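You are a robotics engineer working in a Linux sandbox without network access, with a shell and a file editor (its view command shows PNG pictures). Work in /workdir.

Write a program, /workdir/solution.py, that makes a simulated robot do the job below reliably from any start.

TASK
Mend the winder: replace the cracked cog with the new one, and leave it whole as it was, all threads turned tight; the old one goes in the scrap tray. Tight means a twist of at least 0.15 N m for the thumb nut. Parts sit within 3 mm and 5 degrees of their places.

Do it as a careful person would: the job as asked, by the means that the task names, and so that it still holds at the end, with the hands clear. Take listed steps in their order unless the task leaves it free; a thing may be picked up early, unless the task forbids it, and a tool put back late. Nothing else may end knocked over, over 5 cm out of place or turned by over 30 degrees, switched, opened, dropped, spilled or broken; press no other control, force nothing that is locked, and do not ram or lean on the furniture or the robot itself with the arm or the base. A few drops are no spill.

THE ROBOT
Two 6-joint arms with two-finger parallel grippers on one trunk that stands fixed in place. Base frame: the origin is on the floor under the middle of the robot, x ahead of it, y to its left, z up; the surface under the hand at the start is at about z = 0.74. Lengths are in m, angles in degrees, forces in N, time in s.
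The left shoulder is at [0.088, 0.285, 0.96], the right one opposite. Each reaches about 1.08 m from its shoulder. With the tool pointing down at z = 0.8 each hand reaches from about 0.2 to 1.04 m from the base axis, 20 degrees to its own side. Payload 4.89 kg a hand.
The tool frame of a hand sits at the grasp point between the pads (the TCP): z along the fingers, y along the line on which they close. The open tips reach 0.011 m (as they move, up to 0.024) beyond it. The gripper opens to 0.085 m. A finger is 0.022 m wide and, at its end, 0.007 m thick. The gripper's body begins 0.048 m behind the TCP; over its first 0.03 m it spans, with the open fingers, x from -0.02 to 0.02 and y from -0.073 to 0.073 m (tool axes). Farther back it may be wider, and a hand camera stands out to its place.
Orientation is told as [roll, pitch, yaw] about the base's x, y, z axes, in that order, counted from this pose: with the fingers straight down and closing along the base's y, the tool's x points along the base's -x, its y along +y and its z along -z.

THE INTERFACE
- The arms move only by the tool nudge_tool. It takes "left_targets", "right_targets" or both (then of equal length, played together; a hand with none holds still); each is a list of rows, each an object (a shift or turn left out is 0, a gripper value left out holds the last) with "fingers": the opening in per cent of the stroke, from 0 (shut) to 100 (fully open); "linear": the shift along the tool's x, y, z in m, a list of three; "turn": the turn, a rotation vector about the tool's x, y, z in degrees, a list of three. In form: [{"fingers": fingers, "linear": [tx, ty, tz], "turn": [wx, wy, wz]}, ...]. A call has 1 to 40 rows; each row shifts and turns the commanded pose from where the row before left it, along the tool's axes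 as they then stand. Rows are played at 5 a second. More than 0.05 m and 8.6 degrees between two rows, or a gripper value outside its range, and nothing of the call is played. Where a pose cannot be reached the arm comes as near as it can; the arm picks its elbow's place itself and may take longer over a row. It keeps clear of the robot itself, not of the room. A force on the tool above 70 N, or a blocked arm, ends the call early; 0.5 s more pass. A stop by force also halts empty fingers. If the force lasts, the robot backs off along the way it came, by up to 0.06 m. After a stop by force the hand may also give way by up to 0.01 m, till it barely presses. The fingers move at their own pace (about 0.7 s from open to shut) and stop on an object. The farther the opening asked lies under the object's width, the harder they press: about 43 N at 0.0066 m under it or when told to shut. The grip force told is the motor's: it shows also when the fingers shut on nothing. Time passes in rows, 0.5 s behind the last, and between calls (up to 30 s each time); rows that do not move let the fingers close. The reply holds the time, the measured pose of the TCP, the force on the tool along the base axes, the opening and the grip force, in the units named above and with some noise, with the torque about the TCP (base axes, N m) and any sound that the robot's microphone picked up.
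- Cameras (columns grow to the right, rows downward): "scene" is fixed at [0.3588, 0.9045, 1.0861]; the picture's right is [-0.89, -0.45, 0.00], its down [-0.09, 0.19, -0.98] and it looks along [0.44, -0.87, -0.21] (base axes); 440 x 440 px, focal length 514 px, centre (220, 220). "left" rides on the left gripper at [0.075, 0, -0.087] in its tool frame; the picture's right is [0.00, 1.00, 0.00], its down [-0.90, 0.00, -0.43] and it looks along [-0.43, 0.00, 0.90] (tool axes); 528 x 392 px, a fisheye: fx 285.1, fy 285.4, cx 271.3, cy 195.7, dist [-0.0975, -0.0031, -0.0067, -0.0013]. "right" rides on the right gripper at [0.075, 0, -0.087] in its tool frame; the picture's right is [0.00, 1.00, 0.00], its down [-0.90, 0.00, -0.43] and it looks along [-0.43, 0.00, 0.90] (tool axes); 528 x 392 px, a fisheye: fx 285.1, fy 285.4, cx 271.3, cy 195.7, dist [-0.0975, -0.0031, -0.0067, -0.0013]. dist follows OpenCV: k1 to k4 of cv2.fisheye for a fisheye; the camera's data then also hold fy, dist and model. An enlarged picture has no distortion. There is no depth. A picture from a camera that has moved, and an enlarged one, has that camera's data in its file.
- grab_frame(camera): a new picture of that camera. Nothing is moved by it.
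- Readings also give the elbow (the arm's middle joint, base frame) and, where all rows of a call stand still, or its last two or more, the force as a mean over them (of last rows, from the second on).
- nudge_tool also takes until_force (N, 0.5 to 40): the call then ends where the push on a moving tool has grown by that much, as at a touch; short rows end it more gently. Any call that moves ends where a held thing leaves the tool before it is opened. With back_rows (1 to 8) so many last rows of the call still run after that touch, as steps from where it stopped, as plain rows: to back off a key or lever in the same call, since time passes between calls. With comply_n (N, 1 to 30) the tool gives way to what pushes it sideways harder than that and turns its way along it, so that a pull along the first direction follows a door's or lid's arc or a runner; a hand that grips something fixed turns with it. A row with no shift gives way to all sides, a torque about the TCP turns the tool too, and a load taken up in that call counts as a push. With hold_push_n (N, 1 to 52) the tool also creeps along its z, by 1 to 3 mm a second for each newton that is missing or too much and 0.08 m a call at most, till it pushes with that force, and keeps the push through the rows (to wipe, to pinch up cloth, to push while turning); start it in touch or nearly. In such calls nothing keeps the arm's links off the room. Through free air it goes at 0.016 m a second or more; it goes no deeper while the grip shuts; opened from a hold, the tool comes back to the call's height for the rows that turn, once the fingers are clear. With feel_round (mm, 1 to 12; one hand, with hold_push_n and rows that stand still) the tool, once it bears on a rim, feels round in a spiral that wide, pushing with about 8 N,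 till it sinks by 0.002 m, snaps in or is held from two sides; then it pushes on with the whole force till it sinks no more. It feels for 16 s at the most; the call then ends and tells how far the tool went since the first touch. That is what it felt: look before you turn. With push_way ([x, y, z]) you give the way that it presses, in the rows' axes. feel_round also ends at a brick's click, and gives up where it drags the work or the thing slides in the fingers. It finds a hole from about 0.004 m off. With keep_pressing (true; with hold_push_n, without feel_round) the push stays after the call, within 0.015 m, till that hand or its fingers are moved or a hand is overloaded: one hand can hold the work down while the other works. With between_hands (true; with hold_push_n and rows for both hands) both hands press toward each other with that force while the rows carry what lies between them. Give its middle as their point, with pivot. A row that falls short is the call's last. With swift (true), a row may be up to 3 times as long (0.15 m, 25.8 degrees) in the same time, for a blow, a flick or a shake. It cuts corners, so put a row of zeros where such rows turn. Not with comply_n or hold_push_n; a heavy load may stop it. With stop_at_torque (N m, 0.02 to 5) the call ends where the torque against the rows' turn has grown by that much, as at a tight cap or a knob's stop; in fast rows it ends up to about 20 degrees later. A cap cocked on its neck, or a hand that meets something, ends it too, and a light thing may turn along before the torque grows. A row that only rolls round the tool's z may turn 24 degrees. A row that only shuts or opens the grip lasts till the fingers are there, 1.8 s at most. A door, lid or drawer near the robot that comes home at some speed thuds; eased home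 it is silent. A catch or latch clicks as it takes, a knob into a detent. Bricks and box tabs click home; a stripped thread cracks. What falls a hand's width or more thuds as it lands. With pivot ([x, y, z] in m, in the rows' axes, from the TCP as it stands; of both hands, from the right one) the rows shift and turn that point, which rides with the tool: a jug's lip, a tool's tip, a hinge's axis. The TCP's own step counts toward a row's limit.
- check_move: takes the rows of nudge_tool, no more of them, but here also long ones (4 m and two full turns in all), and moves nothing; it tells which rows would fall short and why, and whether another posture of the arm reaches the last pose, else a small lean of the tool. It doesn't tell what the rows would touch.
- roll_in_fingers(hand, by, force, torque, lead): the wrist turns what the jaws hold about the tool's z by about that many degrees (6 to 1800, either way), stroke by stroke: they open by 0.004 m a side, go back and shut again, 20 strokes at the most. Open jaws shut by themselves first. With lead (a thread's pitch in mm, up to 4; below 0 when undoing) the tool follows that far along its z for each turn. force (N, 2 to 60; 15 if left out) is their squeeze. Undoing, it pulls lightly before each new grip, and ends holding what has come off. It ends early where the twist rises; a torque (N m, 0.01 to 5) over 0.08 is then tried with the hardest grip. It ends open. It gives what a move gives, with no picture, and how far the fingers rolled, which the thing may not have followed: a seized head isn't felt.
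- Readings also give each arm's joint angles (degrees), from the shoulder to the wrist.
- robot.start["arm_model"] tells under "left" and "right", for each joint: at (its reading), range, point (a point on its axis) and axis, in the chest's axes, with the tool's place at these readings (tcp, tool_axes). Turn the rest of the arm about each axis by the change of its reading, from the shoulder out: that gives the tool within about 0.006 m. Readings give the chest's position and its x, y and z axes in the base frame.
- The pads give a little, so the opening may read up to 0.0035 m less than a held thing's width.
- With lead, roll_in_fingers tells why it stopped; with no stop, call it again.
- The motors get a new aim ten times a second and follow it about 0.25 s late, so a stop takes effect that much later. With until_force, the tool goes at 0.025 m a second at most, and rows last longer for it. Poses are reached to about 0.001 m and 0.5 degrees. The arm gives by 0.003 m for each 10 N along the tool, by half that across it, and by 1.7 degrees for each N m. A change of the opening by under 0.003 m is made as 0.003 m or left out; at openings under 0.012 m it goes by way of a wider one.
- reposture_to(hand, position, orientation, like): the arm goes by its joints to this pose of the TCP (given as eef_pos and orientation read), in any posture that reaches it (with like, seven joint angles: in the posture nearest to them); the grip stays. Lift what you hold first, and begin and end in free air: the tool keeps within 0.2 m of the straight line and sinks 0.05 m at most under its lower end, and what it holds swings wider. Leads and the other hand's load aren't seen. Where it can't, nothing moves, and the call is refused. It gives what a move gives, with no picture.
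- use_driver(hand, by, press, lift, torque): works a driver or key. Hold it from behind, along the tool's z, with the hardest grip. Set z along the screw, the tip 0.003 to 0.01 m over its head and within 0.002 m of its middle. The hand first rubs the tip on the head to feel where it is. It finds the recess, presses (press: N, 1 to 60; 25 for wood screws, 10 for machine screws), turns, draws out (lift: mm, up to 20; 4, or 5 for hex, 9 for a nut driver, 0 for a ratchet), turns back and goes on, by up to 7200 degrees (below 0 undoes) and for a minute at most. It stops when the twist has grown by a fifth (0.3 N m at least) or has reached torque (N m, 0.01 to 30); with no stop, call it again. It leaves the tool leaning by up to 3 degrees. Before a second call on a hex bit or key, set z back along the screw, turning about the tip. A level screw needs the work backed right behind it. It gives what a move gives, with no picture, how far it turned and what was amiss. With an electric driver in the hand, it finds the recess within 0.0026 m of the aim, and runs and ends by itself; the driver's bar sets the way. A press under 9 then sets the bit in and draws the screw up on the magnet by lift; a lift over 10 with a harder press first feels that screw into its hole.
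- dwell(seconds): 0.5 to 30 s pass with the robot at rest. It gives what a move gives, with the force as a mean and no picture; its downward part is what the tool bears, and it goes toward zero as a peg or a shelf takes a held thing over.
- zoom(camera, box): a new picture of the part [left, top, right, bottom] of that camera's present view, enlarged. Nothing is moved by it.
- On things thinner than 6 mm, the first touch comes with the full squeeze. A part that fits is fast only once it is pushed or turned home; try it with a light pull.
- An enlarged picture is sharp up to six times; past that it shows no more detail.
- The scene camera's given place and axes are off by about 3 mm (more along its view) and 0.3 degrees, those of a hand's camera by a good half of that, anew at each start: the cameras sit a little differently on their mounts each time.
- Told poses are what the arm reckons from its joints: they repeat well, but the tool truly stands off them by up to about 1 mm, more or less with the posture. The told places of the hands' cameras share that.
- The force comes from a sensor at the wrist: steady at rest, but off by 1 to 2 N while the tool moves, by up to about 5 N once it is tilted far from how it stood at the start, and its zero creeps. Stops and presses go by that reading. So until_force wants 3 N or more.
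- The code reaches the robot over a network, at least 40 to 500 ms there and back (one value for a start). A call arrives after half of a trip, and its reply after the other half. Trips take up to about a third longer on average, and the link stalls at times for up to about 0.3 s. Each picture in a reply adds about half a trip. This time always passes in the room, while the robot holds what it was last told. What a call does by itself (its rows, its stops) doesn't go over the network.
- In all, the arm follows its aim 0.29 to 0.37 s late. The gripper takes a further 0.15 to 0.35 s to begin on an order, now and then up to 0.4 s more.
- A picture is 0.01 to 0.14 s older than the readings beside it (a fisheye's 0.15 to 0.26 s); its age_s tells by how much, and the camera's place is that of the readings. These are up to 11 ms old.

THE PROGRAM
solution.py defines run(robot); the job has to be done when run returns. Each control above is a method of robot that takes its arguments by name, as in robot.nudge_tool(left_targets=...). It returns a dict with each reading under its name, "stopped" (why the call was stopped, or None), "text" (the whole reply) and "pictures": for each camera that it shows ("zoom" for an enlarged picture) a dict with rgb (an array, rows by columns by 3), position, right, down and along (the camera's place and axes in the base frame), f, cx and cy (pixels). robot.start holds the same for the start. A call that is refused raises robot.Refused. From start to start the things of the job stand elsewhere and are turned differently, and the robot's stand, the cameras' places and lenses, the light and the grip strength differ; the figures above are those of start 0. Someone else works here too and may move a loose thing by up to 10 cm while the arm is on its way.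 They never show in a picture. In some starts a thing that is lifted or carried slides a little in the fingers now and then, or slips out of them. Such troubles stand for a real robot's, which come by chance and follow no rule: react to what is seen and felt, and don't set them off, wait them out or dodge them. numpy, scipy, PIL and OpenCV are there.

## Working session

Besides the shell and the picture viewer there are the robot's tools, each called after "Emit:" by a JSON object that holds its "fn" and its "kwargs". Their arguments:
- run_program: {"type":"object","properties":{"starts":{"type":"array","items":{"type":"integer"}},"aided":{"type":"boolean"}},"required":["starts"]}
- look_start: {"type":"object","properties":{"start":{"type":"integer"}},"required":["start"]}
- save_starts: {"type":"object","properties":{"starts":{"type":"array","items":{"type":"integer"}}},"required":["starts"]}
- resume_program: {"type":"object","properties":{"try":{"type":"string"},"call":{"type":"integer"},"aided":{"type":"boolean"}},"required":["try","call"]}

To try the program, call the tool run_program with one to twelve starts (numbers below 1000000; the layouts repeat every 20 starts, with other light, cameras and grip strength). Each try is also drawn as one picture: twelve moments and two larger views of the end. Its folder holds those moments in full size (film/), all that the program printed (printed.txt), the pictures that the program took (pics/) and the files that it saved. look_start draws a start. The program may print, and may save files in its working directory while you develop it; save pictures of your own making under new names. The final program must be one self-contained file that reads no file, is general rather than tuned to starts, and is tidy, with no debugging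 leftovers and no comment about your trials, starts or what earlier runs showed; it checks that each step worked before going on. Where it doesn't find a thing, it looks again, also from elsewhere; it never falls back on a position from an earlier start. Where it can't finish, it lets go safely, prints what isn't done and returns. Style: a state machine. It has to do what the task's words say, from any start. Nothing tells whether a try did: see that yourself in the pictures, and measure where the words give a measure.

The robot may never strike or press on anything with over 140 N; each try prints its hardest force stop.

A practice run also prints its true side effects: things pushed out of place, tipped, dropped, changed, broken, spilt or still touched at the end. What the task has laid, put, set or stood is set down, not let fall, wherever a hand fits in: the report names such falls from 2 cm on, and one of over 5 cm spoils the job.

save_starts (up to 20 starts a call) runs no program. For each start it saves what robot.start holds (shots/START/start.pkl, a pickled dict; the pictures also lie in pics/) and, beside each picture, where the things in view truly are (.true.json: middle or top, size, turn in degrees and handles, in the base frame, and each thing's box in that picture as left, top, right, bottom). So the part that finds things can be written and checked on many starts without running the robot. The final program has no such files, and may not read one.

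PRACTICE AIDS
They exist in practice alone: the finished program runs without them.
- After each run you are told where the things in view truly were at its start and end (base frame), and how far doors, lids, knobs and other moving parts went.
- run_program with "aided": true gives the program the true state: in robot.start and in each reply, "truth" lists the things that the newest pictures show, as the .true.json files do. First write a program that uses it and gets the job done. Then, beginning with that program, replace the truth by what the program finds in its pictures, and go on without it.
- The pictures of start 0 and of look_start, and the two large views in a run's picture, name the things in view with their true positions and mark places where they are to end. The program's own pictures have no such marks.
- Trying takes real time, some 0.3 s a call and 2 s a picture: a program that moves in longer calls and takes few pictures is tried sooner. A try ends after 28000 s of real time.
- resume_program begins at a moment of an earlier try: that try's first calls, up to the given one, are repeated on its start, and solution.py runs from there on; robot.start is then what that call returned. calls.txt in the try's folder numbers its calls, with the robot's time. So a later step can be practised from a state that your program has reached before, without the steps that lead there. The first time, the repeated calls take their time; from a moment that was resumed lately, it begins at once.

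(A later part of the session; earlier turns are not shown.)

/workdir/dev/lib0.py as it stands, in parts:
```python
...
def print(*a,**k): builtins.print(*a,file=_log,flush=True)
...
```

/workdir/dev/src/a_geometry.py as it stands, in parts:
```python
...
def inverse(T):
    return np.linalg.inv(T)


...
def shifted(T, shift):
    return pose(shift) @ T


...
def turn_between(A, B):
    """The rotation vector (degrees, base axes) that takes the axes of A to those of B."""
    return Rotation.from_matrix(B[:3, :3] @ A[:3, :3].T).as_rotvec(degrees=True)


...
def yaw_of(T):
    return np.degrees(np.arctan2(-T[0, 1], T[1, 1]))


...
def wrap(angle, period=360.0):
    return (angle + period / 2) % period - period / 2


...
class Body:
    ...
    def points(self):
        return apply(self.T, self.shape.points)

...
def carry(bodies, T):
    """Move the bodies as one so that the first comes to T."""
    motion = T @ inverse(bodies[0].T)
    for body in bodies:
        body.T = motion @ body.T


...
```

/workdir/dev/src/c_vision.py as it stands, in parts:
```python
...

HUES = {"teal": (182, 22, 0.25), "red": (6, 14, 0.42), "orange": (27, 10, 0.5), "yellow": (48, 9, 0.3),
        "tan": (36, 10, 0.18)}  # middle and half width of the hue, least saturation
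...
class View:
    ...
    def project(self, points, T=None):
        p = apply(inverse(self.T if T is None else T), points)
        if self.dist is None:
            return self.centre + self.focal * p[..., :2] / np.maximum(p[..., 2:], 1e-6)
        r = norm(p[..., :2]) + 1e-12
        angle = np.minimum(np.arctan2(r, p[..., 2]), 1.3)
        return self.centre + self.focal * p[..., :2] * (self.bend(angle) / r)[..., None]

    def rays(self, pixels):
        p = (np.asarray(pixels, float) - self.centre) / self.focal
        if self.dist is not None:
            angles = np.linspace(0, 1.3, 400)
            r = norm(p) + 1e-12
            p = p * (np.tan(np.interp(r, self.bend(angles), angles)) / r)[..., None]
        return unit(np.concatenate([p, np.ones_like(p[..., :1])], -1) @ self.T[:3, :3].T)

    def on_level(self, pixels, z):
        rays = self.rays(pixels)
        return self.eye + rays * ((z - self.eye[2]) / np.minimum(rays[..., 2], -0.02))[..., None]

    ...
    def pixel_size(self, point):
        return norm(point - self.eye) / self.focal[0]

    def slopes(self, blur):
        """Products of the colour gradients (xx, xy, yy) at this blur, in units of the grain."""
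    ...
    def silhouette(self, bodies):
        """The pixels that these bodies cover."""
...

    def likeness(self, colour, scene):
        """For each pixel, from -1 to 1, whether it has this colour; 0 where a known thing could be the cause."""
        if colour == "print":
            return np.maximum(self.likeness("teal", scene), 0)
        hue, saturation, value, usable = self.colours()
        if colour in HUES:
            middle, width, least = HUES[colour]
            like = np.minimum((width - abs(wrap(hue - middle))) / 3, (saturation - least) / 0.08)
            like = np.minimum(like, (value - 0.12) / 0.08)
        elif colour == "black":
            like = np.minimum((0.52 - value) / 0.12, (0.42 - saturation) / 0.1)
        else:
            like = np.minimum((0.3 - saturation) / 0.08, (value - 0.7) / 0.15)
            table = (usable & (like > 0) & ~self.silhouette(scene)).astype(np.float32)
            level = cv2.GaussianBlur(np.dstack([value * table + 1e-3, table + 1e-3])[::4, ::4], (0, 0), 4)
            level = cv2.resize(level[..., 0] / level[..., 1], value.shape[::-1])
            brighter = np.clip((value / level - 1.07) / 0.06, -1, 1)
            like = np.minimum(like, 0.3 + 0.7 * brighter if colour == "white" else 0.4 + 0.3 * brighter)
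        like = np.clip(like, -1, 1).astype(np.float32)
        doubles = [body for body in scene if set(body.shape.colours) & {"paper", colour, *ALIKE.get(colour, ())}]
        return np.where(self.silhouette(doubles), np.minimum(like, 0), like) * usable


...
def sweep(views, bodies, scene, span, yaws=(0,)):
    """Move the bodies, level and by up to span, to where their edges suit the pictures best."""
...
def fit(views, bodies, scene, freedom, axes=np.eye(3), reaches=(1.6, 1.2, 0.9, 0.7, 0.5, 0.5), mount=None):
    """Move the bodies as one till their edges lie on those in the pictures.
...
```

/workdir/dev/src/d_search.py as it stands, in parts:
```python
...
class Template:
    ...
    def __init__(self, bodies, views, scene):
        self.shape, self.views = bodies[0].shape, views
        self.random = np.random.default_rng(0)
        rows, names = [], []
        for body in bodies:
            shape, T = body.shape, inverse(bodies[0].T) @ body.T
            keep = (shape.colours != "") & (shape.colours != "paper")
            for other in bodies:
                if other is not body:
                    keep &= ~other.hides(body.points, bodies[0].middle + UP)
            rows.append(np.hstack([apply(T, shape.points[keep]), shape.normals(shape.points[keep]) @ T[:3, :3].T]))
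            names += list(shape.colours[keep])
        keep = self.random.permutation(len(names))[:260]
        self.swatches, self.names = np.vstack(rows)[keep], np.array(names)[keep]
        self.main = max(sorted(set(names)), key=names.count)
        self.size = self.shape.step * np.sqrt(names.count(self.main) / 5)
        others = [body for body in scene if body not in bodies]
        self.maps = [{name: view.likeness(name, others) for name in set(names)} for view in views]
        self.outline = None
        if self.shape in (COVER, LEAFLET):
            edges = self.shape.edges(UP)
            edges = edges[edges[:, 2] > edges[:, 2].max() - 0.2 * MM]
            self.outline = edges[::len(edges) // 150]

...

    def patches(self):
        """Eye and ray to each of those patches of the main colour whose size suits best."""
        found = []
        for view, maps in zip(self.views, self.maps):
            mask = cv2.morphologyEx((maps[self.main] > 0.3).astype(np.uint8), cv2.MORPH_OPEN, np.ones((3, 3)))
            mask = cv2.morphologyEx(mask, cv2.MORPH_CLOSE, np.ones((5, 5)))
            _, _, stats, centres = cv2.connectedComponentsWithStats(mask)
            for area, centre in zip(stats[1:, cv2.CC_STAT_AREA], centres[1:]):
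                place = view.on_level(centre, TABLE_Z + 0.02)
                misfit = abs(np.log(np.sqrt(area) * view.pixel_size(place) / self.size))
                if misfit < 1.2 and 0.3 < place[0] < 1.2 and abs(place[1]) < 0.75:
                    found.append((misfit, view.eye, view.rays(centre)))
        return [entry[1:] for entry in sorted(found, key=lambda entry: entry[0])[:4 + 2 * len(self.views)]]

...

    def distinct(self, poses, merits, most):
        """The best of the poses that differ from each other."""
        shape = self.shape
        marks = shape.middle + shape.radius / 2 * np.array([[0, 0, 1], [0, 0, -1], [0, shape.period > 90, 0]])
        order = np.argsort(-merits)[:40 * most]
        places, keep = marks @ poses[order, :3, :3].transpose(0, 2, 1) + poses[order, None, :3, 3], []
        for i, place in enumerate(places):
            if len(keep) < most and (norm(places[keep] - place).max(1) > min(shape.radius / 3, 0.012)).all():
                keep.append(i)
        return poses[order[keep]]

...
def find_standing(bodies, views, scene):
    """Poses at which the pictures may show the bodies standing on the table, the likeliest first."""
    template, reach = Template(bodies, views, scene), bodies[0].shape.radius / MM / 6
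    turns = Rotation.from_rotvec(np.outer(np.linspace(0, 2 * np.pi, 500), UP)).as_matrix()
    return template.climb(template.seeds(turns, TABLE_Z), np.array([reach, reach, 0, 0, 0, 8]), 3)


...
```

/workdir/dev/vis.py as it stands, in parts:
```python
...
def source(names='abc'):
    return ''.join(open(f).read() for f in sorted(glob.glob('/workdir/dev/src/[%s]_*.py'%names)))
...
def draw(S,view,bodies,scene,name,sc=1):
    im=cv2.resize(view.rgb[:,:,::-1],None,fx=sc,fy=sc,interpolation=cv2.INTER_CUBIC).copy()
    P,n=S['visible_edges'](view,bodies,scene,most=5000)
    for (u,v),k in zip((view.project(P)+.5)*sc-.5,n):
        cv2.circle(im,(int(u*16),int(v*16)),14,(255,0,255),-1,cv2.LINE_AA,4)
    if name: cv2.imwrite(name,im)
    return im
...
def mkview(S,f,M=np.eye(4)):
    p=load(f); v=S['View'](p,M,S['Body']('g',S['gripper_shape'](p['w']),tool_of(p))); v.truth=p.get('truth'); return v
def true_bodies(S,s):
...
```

View /tmp/m.png

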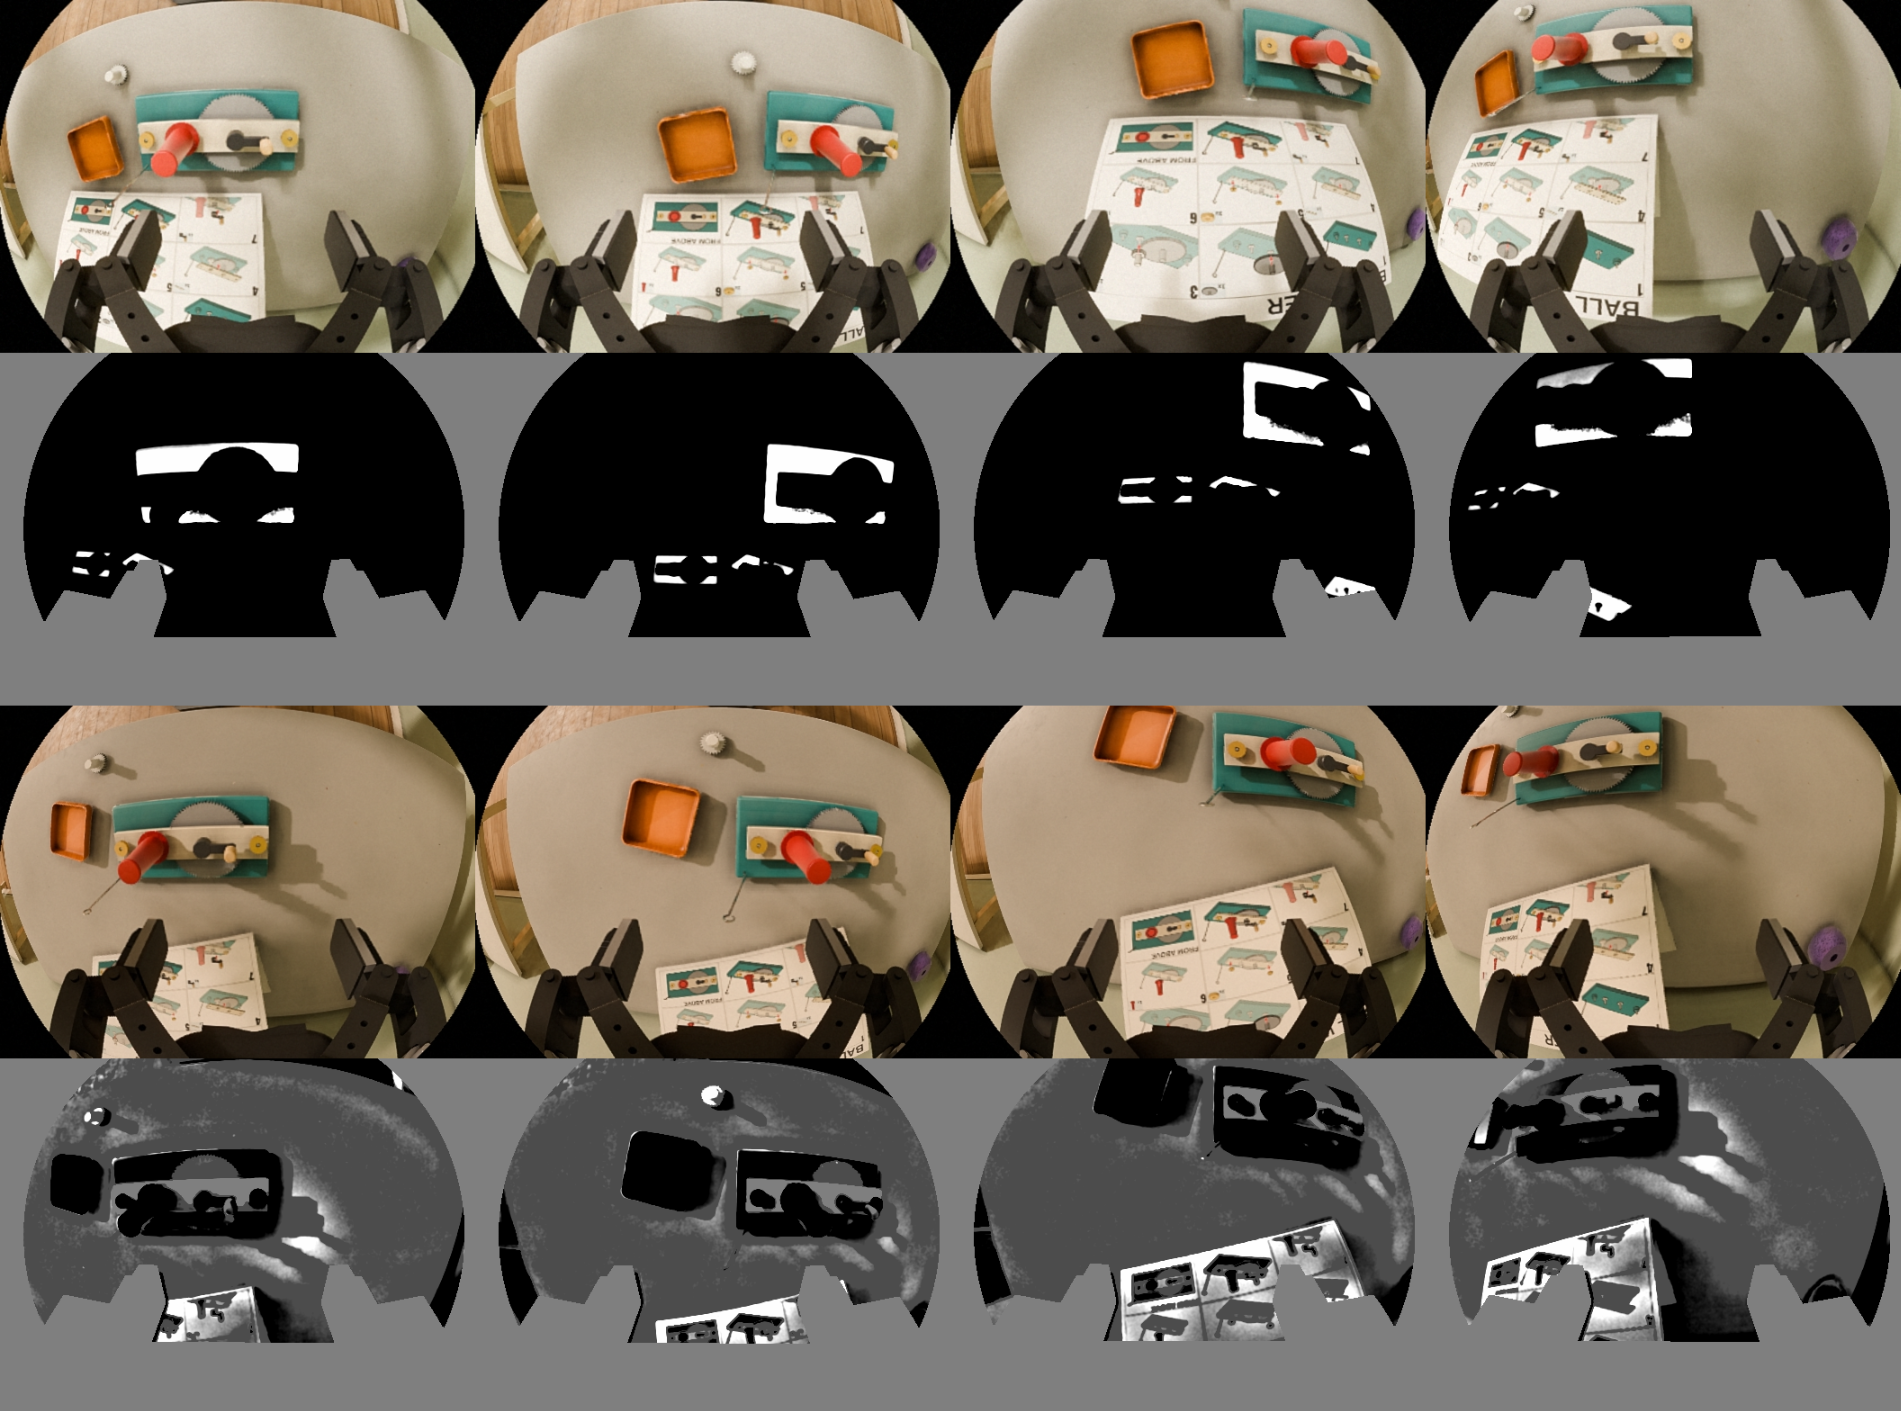

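```bash
cd /workdir; python3 - <<'E'
p='dev/src/c_vision.py'; s=open(p).read()
s=s.replace('"teal": (182, 22, 0.25)','"teal": (172, 36, 0.22)')
old=s[s.index("            table = (usable & (like > 0)"):s.index("            like = np.minimum(like, 0.3 + 0.7")]
new='''            brighter = np.clip((self.lustre(usable & (like > 0) & ~self.silhouette(scene)) - 1.04) / 0.05, -1, 1)
'''
s=s.replace(old,new)
s=s.replace('''    def likeness(self, colour, scene):''','''    def lustre(self, table):
        """How much brighter each pixel is than the lit table round it."""
        blue = cv2.GaussianBlur(self.rgb[..., 2].astype(np.float32), (0, 0), 1.0) + 1
        sums = cv2.GaussianBlur(np.dstack([blue * table, table])[::4, ::4], (0, 0), 4) + 1e-4
        level = np.where(table[::4, ::4], blue[::4, ::4], sums[..., 0] / sums[..., 1])
        level = cv2.morphologyEx(np.clip(level, 1, 255).astype(np.uint8), cv2.MORPH_CLOSE, np.ones((9, 9)))
        return blue / cv2.resize(cv2.medianBlur(level, 19).astype(np.float32), blue.shape[::-1])

    def likeness(self, colour, scene):''')
s=s.replace("like = np.clip(like, -1, 1).astype(np.float32)","like = np.clip(like, -0.6, 1).astype(np.float32)")
open(p,'w').write(s)
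p='dev/src/d_search.py'; s=open(p).read()
s=s.replace('''        self.main = max(sorted(set(names)), key=names.count)
        self.size = self.shape.step * np.sqrt(names.count(self.main) / 5)
''','''        self.sizes = {name: np.sqrt(sum(np.sum(body.shape.colours == name) * body.shape.step ** 2 for body in bodies) / 7)
                      for name in sorted(set(names)) if names.count(name) > len(names) / 6}
''')
old=s[s.index("    def patches(self):"):s.index("    def distinct")]
new='''    def patches(self, colour):
        """Eye and ray to each of those patches of a colour whose size suits best."""
        found = []
        for view, maps in zip(self.views, self.maps):
            mask = cv2.morphologyEx((maps[colour] > 0.3).astype(np.uint8), cv2.MORPH_OPEN, np.ones((3, 3)))
            mask = cv2.morphologyEx(mask, cv2.MORPH_CLOSE, np.ones((5, 5)))
            _, _, stats, centres = cv2.connectedComponentsWithStats(mask)
            for area, centre in zip(stats[1:, cv2.CC_STAT_AREA], centres[1:]):
                place = view.on_level(centre, TABLE_Z + 0.02)
                misfit = abs(np.log(np.sqrt(area) * view.pixel_size(place) / self.sizes[colour]))
                if misfit < 1.3 and 0.3 < place[0] < 1.2 and abs(place[1]) < 0.75:
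                    found.append((misfit, view.eye, view.rays(centre)))
        return [entry[1:] for entry in sorted(found, key=lambda entry: entry[0])[:4 + 2 * len(self.views)]]

    def seeds(self, turns, floors):
        """Poses with these rotations and at these heights that put the body on the patches."""
        poses, origins = [], floors - (turns[:, 2] @ self.shape.points.T).min(1)
        for colour in self.sizes:
            mine = self.swatches[self.names == colour, :3]
            for eye, ray in self.patches(colour):
                marks = self.random.choice(mine, len(turns))
                marks[::2] = mine.mean(0)
                marks = np.einsum("nij,nj->ni", turns, marks)
                some = np.tile(np.eye(4), (len(turns), 1, 1))
                some[:, :3, :3] = turns
                some[:, :3, 3] = eye + np.outer((origins + marks[:, 2] - eye[2]) / ray[2], ray) - marks
                poses += list(some)
        return np.array(poses)

'''
s=s.replace(old,new)
s=s.replace("np.linspace(0, 2 * np.pi, 500)","np.linspace(0, 2 * np.pi, 300)")
open(p,'w').write(s)
E
export OMP_NUM_THREADS=1; (python3 /tmp/t5.py $(seq 0 9) > /tmp/a.txt 2>&1 & python3 /tmp/t5.py $(seq 10 19) > /tmp/b.txt 2>&1; wait); cat /tmp/a.txt /tmp/b.txt
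```

```text
 0 W (  0,  1,  0)0.66/0.49 L(  1,  2, -0)1.45/0.90 tray (  0,  2, -0)1.20/0.43 new (  0,  2, -1)0.75/0.39 0.34/0.02 16s
 1 W ( -1, -1,  0)0.52/0.56 L( -1, -1,  0)1.62/0.95 tray ( -1,  0, -1)1.18/0.45 new (247,259,  6)0.14/0.09 17s
 2 W ( -0, -2,  0)0.73/0.71 L(  0, -1,  0)1.66/0.86 1.12/0.57 tray (  0,  1, -0)0.95/0.58 new (171,134, -0)0.09/0.04 17s
 3 W ( -0,  2,  0)0.71/0.53 L(  1,  1, -0)0.83/0.87 0.70/0.65 tray (  3,  4, -1)0.85/0.48 new (  0,  2, -3)0.85/0.41 0.22/0.05 14s
 4 W ( -2, -2, -0)0.60/0.46 L( -3, -4, -1)1.11/0.82 tray ( -1,  3,  0)0.56/0.47 new ( -2, -2,  7)0.40/0.40 -0.03/0.09 0.28/0.05 14s
 5 W ( -0, -1,  0)0.74/0.66 0.10/0.21 L(  1, -1, -0)1.95/0.97 tray (  1,  0, -1)0.89/0.48 new ( -0, -1, -6)0.91/0.43 17s
 6 W (  1, -3, -0)0.66/0.63 L(  1, -3, -0)1.78/0.97 tray (  1, -1, -1)0.91/0.52 new (160,213,  2)0.15/0.04 13s
 7 W (  3,  0, -0)0.69/0.48 L(  3, -0,  0)1.53/0.87 tray (  4,  6, -1)0.76/0.47 new (313,659, -4)0.42/0.04 0.12/0.11 15s
 8 W (  0,  1,  0)0.68/0.64 L(  0,  1,  0)1.33/0.96 tray (  1,  3, -0)1.03/0.54 new ( -0,  1, -1)0.42/0.06 0.57/0.02 0.73/0.45 13s
 9 W (  0,  2, -0)0.68/0.57 L(  1,  1,  0)0.65/0.96 tray (  2,  5, -1)0.90/0.59 new (  1,  2,  7)0.79/0.45 10s
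10 W (  1,  2, -0)0.73/0.72 L(  1,  2, -0)1.69/0.96 tray ( -0,  2, -1)1.21/0.58 new ( 43,293,  7)0.31/0.13 0.05/0.04 17s
11 W ( -2, -2,  0)0.65/0.53 L( -3, -1, -0)0.70/0.92 0.55/0.68 tray (  0,  1, -1)0.94/0.49 new ( 71,227,  3)0.14/0.13 0.07/0.05 -0.05/0.03 14s
12 W ( -4, -0,  0)0.69/0.51 L( -3,  1, -0)1.47/0.90 tray (  0,  2, -1)1.08/0.51 new ( 55,324,  1)-0.05/0.04 0.19/0.04 0.19/0.10 17s
13 W ( -2,  0,  0)0.67/0.65 L( -2,  1,  0)1.80/0.98 tray ( -1,  4,  0)0.70/0.50 new ( 62,286, -3)0.21/0.05 0.22/0.09 0.14/0.10 16s
14 W ( -2, -2, -0)0.70/0.58 L( -0, -1,  1)1.63/0.81 tray ( -2,  0, -1)0.82/0.53 new ( -2, -2,  1)0.57/0.46 0.44/0.11 16s
15 W (  1,  2,  0)0.62/0.52 L(  1,  3, -0)1.50/0.80 tray (  1, 10, -1)0.76/0.49 new (114,396, -2)0.72/0.01 15s
16 W (  3,  3,  0)0.70/0.61 L(  3,  4, -0)1.38/0.89 tray (  3,  5, -1)0.83/0.51 new (264,273,  2)0.25/0.07 0.18/0.10 0.12/0.04 14s
17 W ( -1, -1,  0)0.68/0.60 L( -1, -0,  0)1.53/0.95 tray ( -0,  1, -1)1.12/0.42 new ( -2, -0,  3)0.91/0.44 0.55/0.04 12s
18 W ( -2,  2,  0)0.75/0.62 0.03/0.16 L( -0,  3,  0)1.28/0.83 tray ( -1,  4, -1)0.92/0.50 new ( -2, -0,  6)0.75/0.45 0.19/0.07 0.27/0.03 12s
19 W (  2, -3,  0)0.68/0.65 L(  2, -3, -0)1.63/0.98 tray (  2, -1, -0)1.10/0.48 new (  1, -3,  2)0.07/0.05 0.43/0.44 0.11/0.14 13s
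```

```bash
cd /workdir; cat > /tmp/t6.py <<'E'
import sys,time; sys.path.insert(0,'dev')
from vis import *
exec(source('abcd')); S=globals()
g=lambda m:cv2.cvtColor(np.clip((m+1)*127,0,255).astype(np.uint8),cv2.COLOR_GRAY2BGR)
tiles=[]
for s in range(20):
    bs,tr=true_bodies(S,s); L=list(bs.values()); W=L[:8]
    v=mkview(S,f'out/sv{s}/o1w'); u=v.project(bs['new'].middle)
    like=v.likeness('white',W)
    xx,xy,yy=np.moveaxis(cv2.GaussianBlur(v.slopes(1.0)/(1+ (v.slopes(1.0)[...,:1]+v.slopes(1.0)[...,2:])/16)/16,(0,0),6),-1,0)
    lam=(xx+yy)/2-np.sqrt(((xx-yy)/2)**2+xy**2)
    c=lambda im:cv2.resize(cv2.getRectSubPix(np.ascontiguousarray(im),(80,80),tuple(u)),(160,160),interpolation=cv2.INTER_NEAREST)
    tiles.append(np.hstack([c(v.rgb[:,:,::-1]),c(g(like)),c(g(lam*8-1))]))
cv2.imwrite('/tmp/m.png',np.vstack([np.hstack(tiles[i*4:i*4+4]) for i in range(5)]))
E
python3 /tmp/t6.py
```

```text
(no output)
```

View /tmp/m.png

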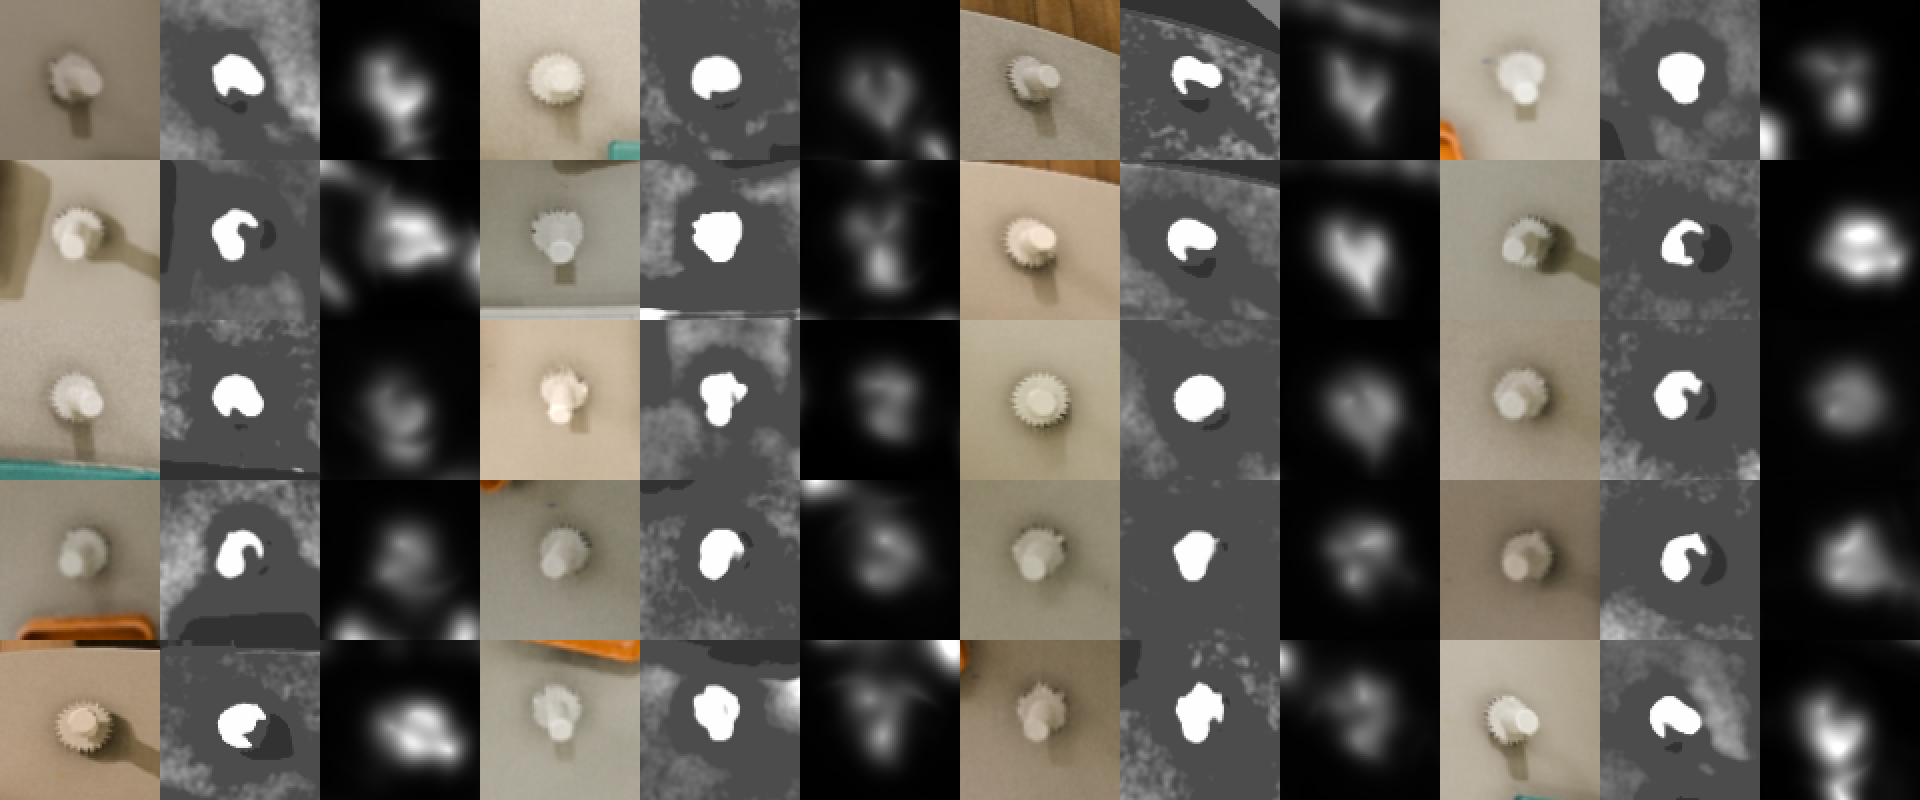

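```bash
cd /workdir; sed -i 's/~self.silhouette(scene)) - 1.04) \/ 0.05/~self.silhouette(scene)) - 1.11) \/ 0.06/' dev/src/c_vision.py
export OMP_NUM_THREADS=1; (python3 /tmp/t5.py $(seq 0 9) > /tmp/a.txt 2>&1 & python3 /tmp/t5.py $(seq 10 19) > /tmp/b.txt 2>&1; wait); cat /tmp/a.txt /tmp/b.txt | sed 's/.*new/new/'
```

```text
new (  0,  2,  6)0.60/0.38 11s
new ( -1,  1, -3)0.12/0.40 -0.03/0.14 15s
new ( -1, -3, -5)0.30/0.41 0.03/0.05 16s
new (  0,  2,  1)0.70/0.41 13s
new ( -2, -2,  5)0.24/0.41 13s
new ( -0, -1, -6)0.82/0.42 18s
new (  0, -3, -4)-0.03/0.04 0.31/0.47 16s
new (  5,  2, -2)0.04/0.36 -0.07/0.11 13s
new ( -0,  1, -6)0.55/0.45 10s
new (  1,  2, -7)0.64/0.46 12s
new (  0,  2,  1)-0.05/0.04 0.18/0.45 13s
new ( -1, -2,  7)0.30/0.43 10s
new ( -2, -0,  2)0.24/0.43 14s
new ( -2,  0, -7)0.42/0.44 14s
new ( -2, -2, -1)0.37/0.46 0.35/0.11 16s
new (  2,  3, -4)0.18/0.35 0.05/0.22 15s
new (  3,  3, -4)0.10/0.38 -0.12/0.04 0.03/0.22 16s
new ( -2, -0, -5)0.75/0.43 15s
new ( -2, -0,  6)0.65/0.45 14s
new (  1, -3, -5)0.35/0.43 0.21/0.14 13s
```

```bash
cd /workdir; sed -i 's/~self.silhouette(scene)) - 1.11) \/ 0.06/~self.silhouette(scene)) - 1.1) \/ 0.06/; s/like = np.minimum(like, 0.3 + 0.7 \* brighter if/like = np.minimum(like, 0.4 + 0.6 * brighter if/' dev/src/c_vision.py
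cat > /tmp/t7.py <<'E'
import sys,time; sys.path.insert(0,'dev')
from vis import *
exec(source('abcd')); S=globals()
np.set_printoptions(precision=2,suppress=True,linewidth=200)
for s in map(int,sys.argv[1:]):
    bs,tr=true_bodies(S,s); L=list(bs.values()); W=L[:8]; T0=W[0].T.copy()
    V=[mkview(S,f'out/sv{s}/c{i}{k}') for i in range(3) for k in 'wz']
    carry(W,shifted(T0,[0.002,-0.002,0]))
    t=time.time()
    sh=fit(V,W,L,[5,5,0,0,0,2],reaches=(5,4,3,2.2,1.6,1.2,.9,.7,.5,.5),mount=[2,2,2,.3,.3,.3])
    M=inverse(V[0].told)@V[0].T; T1=W[0].T.copy()
    out=f'{s:2d} {sh:.2f} W {(T1-T0)[:2,3]*1e3} {yaw_of(T1):.2f} M {M[:3,3]*1e3} {turn_between(np.eye(4),M)} |'
    for i in range(3):
        carry(W,T1); fit(V[2*i:2*i+2],W,L,[2,2,0,0,0,1]); out+=f' {(W[0].T-T1)[:2,3]*1e3}'
    g=[mkview(S,f'out/sv{s}/g{k}',M) for k in 'wz']; b=bs['new']; T0=b.T.copy()
    sweep(g[1:],[b],L,0.006,np.arange(-7,8,2.5)); sh=fit(g[1:],[b],L,[2,2,0,0,0,3])
    out+=f' cog {sh:.2f} {(b.T-T0)[:2,3]*1e3} {wrap(yaw_of(b.T)-yaw_of(T0),15):.1f}'
    o=bs['old']
    print(out,f'{time.time()-t:.0f}s',flush=True)
E
export OMP_NUM_THREADS=1; (python3 /tmp/t7.py $(seq 0 9) > /tmp/a.txt 2>&1 & python3 /tmp/t7.py $(seq 10 19) > /tmp/b.txt 2>&1; wait); cat /tmp/a.txt /tmp/b.txt
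```

```text
 0 0.23 W [ 2.22 -1.64] 0.19 M [-0.06  0.4  -0.97] [-0.14  0.01  0.01] | [-0.  0.] [-0.  0.] [-0.  0.] cog 0.00 [-6. -6.] -7.0 4s
 1 0.23 W [ 1.86 -1.72] 0.30 M [0.25 1.05 0.37] [ 0.36  0.03 -0.28] | [-0.05  0.02] [ 0.09 -0.08] [-1.34  0.95] cog 0.78 [-2.23  0.1 ] 0.4 4s
 2 0.75 W [ 0.17 -0.38] -0.01 M [ 2.65 -0.37  0.89] [-0.12 -0.23 -0.06] | [0.02 0.06] [-0.03 -0.03] [0.03 0.04] cog 0.89 [-0.17 -0.1 ] 0.1 5s
 3 0.68 W [0.12 0.95] -0.36 M [0.28 0.11 0.21] [ 0.11 -0.34  0.28] | [-0.03  0.03] [-0.03 -0.05] [0.06 0.07] cog 0.90 [-0.03  0.66] 0.2 5s
 4 0.33 W [ 1.16 -1.5 ] -0.30 M [-2.25  1.07 -0.82] [0.28 0.41 0.17] | [-0.  0.] [-0.  0.] [-0.  0.] cog 0.00 [-6. -6.] -7.0 4s
 5 0.75 W [-0.22  0.36] -0.19 M [ 0.57 -0.81  0.65] [-0.07 -0.07  0.08] | [ 0.01 -0.03] [-0.08 -0.09] [0.03 0.19] cog 0.93 [ 0.51 -0.05] 0.3 5s
 6 0.73 W [-0.58 -0.77] -0.27 M [ 1.49 -1.15 -0.72] [-0.11 -0.09  0.14] | [0.01 0.  ] [-0.04  0.  ] [0.01 0.01] cog 0.95 [-0.49 -1.15] -0.2 5s
 7 0.29 W [ 1.95 -1.84] 0.22 M [-0.02 -0.19 -0.17] [ 0.    0.08 -0.21] | [-0.43 -0.03] [0.4 0.3] [-0.41  1.16] cog 0.87 [2.42 0.38] 0.3 5s
 8 0.75 W [0.08 0.54] -0.08 M [ 0.25 -0.35  0.48] [ 0.04 -0.1  -0.08] | [ 0.   -0.01] [-0.08 -0.12] [0.04 0.13] cog 0.88 [-0.23  0.81] -0.3 5s
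 9 0.74 W [-0.52 -0.54] -0.44 M [-1.02 -1.25 -1.27] [-0.09 -0.42  0.28] | [ 0.01 -0.02] [-0.03  0.03] [0.02 0.04] cog 0.92 [ 0.06 -0.96] -0.6 5s
10 0.76 W [ 0.29 -0.29] -0.27 M [-0.88 -0.34 -0.03] [-0.03 -0.28  0.06] | [-0.01  0.01] [0.02 0.01] [-0. -0.] cog 0.95 [ 0.07 -0.65] -0.0 3s
11 0.37 W [ 1.93 -1.54] 0.39 M [ 0.41  0.27 -0.63] [ 0.1   0.02 -0.47] | [0.03 0.1 ] [0.29 0.1 ] [-0.16  0.38] cog 0.93 [-1.05 -0.77] 1.0 4s
12 0.23 W [ 1.85 -2.09] -0.32 M [ 1.06 -0.57 -0.2 ] [-0.22 -0.44  0.24] | [0.23 0.01] [-0.52  0.53] [ 0.03 -0.07] cog 0.90 [-1.92 -0.58] -0.5 4s
13 0.23 W [ 1.84 -1.89] -0.54 M [0.62 1.68 0.63] [ 0.39 -0.35  0.44] | [0.21 0.08] [-0.19  0.36] [0.05 0.03] cog 0.92 [-1.7  -0.81] -0.3 4s
14 0.72 W [-0.19 -0.74] -0.12 M [2.15 0.45 2.13] [-0.03 -0.24  0.01] | [0.02 0.03] [-0.1  -0.11] [0.03 0.1 ] cog 0.95 [-0.03 -0.7 ] 0.3 5s
15 0.28 W [ 1.64 -1.87] -0.44 M [ 0.03 -0.05 -0.64] [-0.07 -0.2   0.39] | [-0.12  0.26] [-1.02  1.21] [-0.54  0.96] cog 0.90 [0.02 1.12] -0.6 4s
16 0.32 W [ 2.52 -1.93] -0.11 M [ 0.29  0.51 -0.07] [-0.   -0.29  0.13] | [0.6  0.48] [-0.03  0.88] [0.21 0.19] cog 0.94 [2.29 2.39] 0.3 5s
17 0.24 W [ 2.05 -2.09] -0.09 M [-0.34  0.36 -0.02] [0.07 0.03 0.14] | [-0.16  0.15] [0.04 0.28] [ 0.46 -0.24] cog 0.89 [-2.24 -0.37] 0.1 5s
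18 0.71 W [0.44 0.32] -0.20 M [-0.41  1.1   3.23] [-0.1  -0.31  0.07] | [0.   0.28] [-0.09 -0.06] [0.03 0.07] cog 0.94 [ 0.54 -0.7 ] 0.0 5s
19 0.41 W [ 1.96 -1.94] 0.11 M [ 0.24 -0.17 -0.58] [-0.09 -0.01 -0.18] | [0.46 0.05] [-0.26 -0.07] [-0.23  1.66] cog 0.93 [ 1.28 -2.09] 0.5 5s
```

```bash
cd /workdir; cat > /tmp/t6.py <<'E'
import sys,time; sys.path.insert(0,'dev')
from vis import *
exec(source('abcd')); S=globals()
rows=[]
for s in (0,4):
    bs,tr=true_bodies(S,s); L=list(bs.values()); W=L[:8]; T0=W[0].T.copy()
    V=[mkview(S,f'out/sv{s}/c{i}z') for i in range(3)]+[mkview(S,f'out/sv{s}/gz')]
    print([(np.linalg.det(v.told[:3,:3]),np.isnan(v.slopes(1)).any(),np.quantile(v.slopes(1)[...,0],[.5,.99])) for v in V])
    rows.append(np.hstack([cv2.resize(draw(S,v,L,L,None),(480,480)) for v in V]))
cv2.imwrite('/tmp/m.png',np.vstack(rows))
E
python3 /tmp/t6.py
```

```text
[(np.float64(0.9999999999999999), np.False_, array([2.24186234e-01, 3.44186270e+02])), (np.float64(0.9999999999999998), np.False_, array([1.04259428e-01, 5.58058211e+02])), (np.float64(1.0000000000000004), np.False_, array([1.76857799e-01, 2.96449806e+02])), (np.float64(1.0000000000000004), np.False_, array([4.24909778e-02, 9.24328814e+01]))]
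[(np.float64(1.0000000000000004), np.False_, array([2.28939071e-01, 5.01739343e+02])), (np.float64(1.0), np.False_, array([5.32073863e-02, 8.42808806e+02])), (np.float64(1.0000000000000007), np.False_, array([1.72155000e-01, 4.05725267e+02])), (np.float64(1.0000000000000002), np.False_, array([3.84240821e-02, 1.15446409e+02]))]
```

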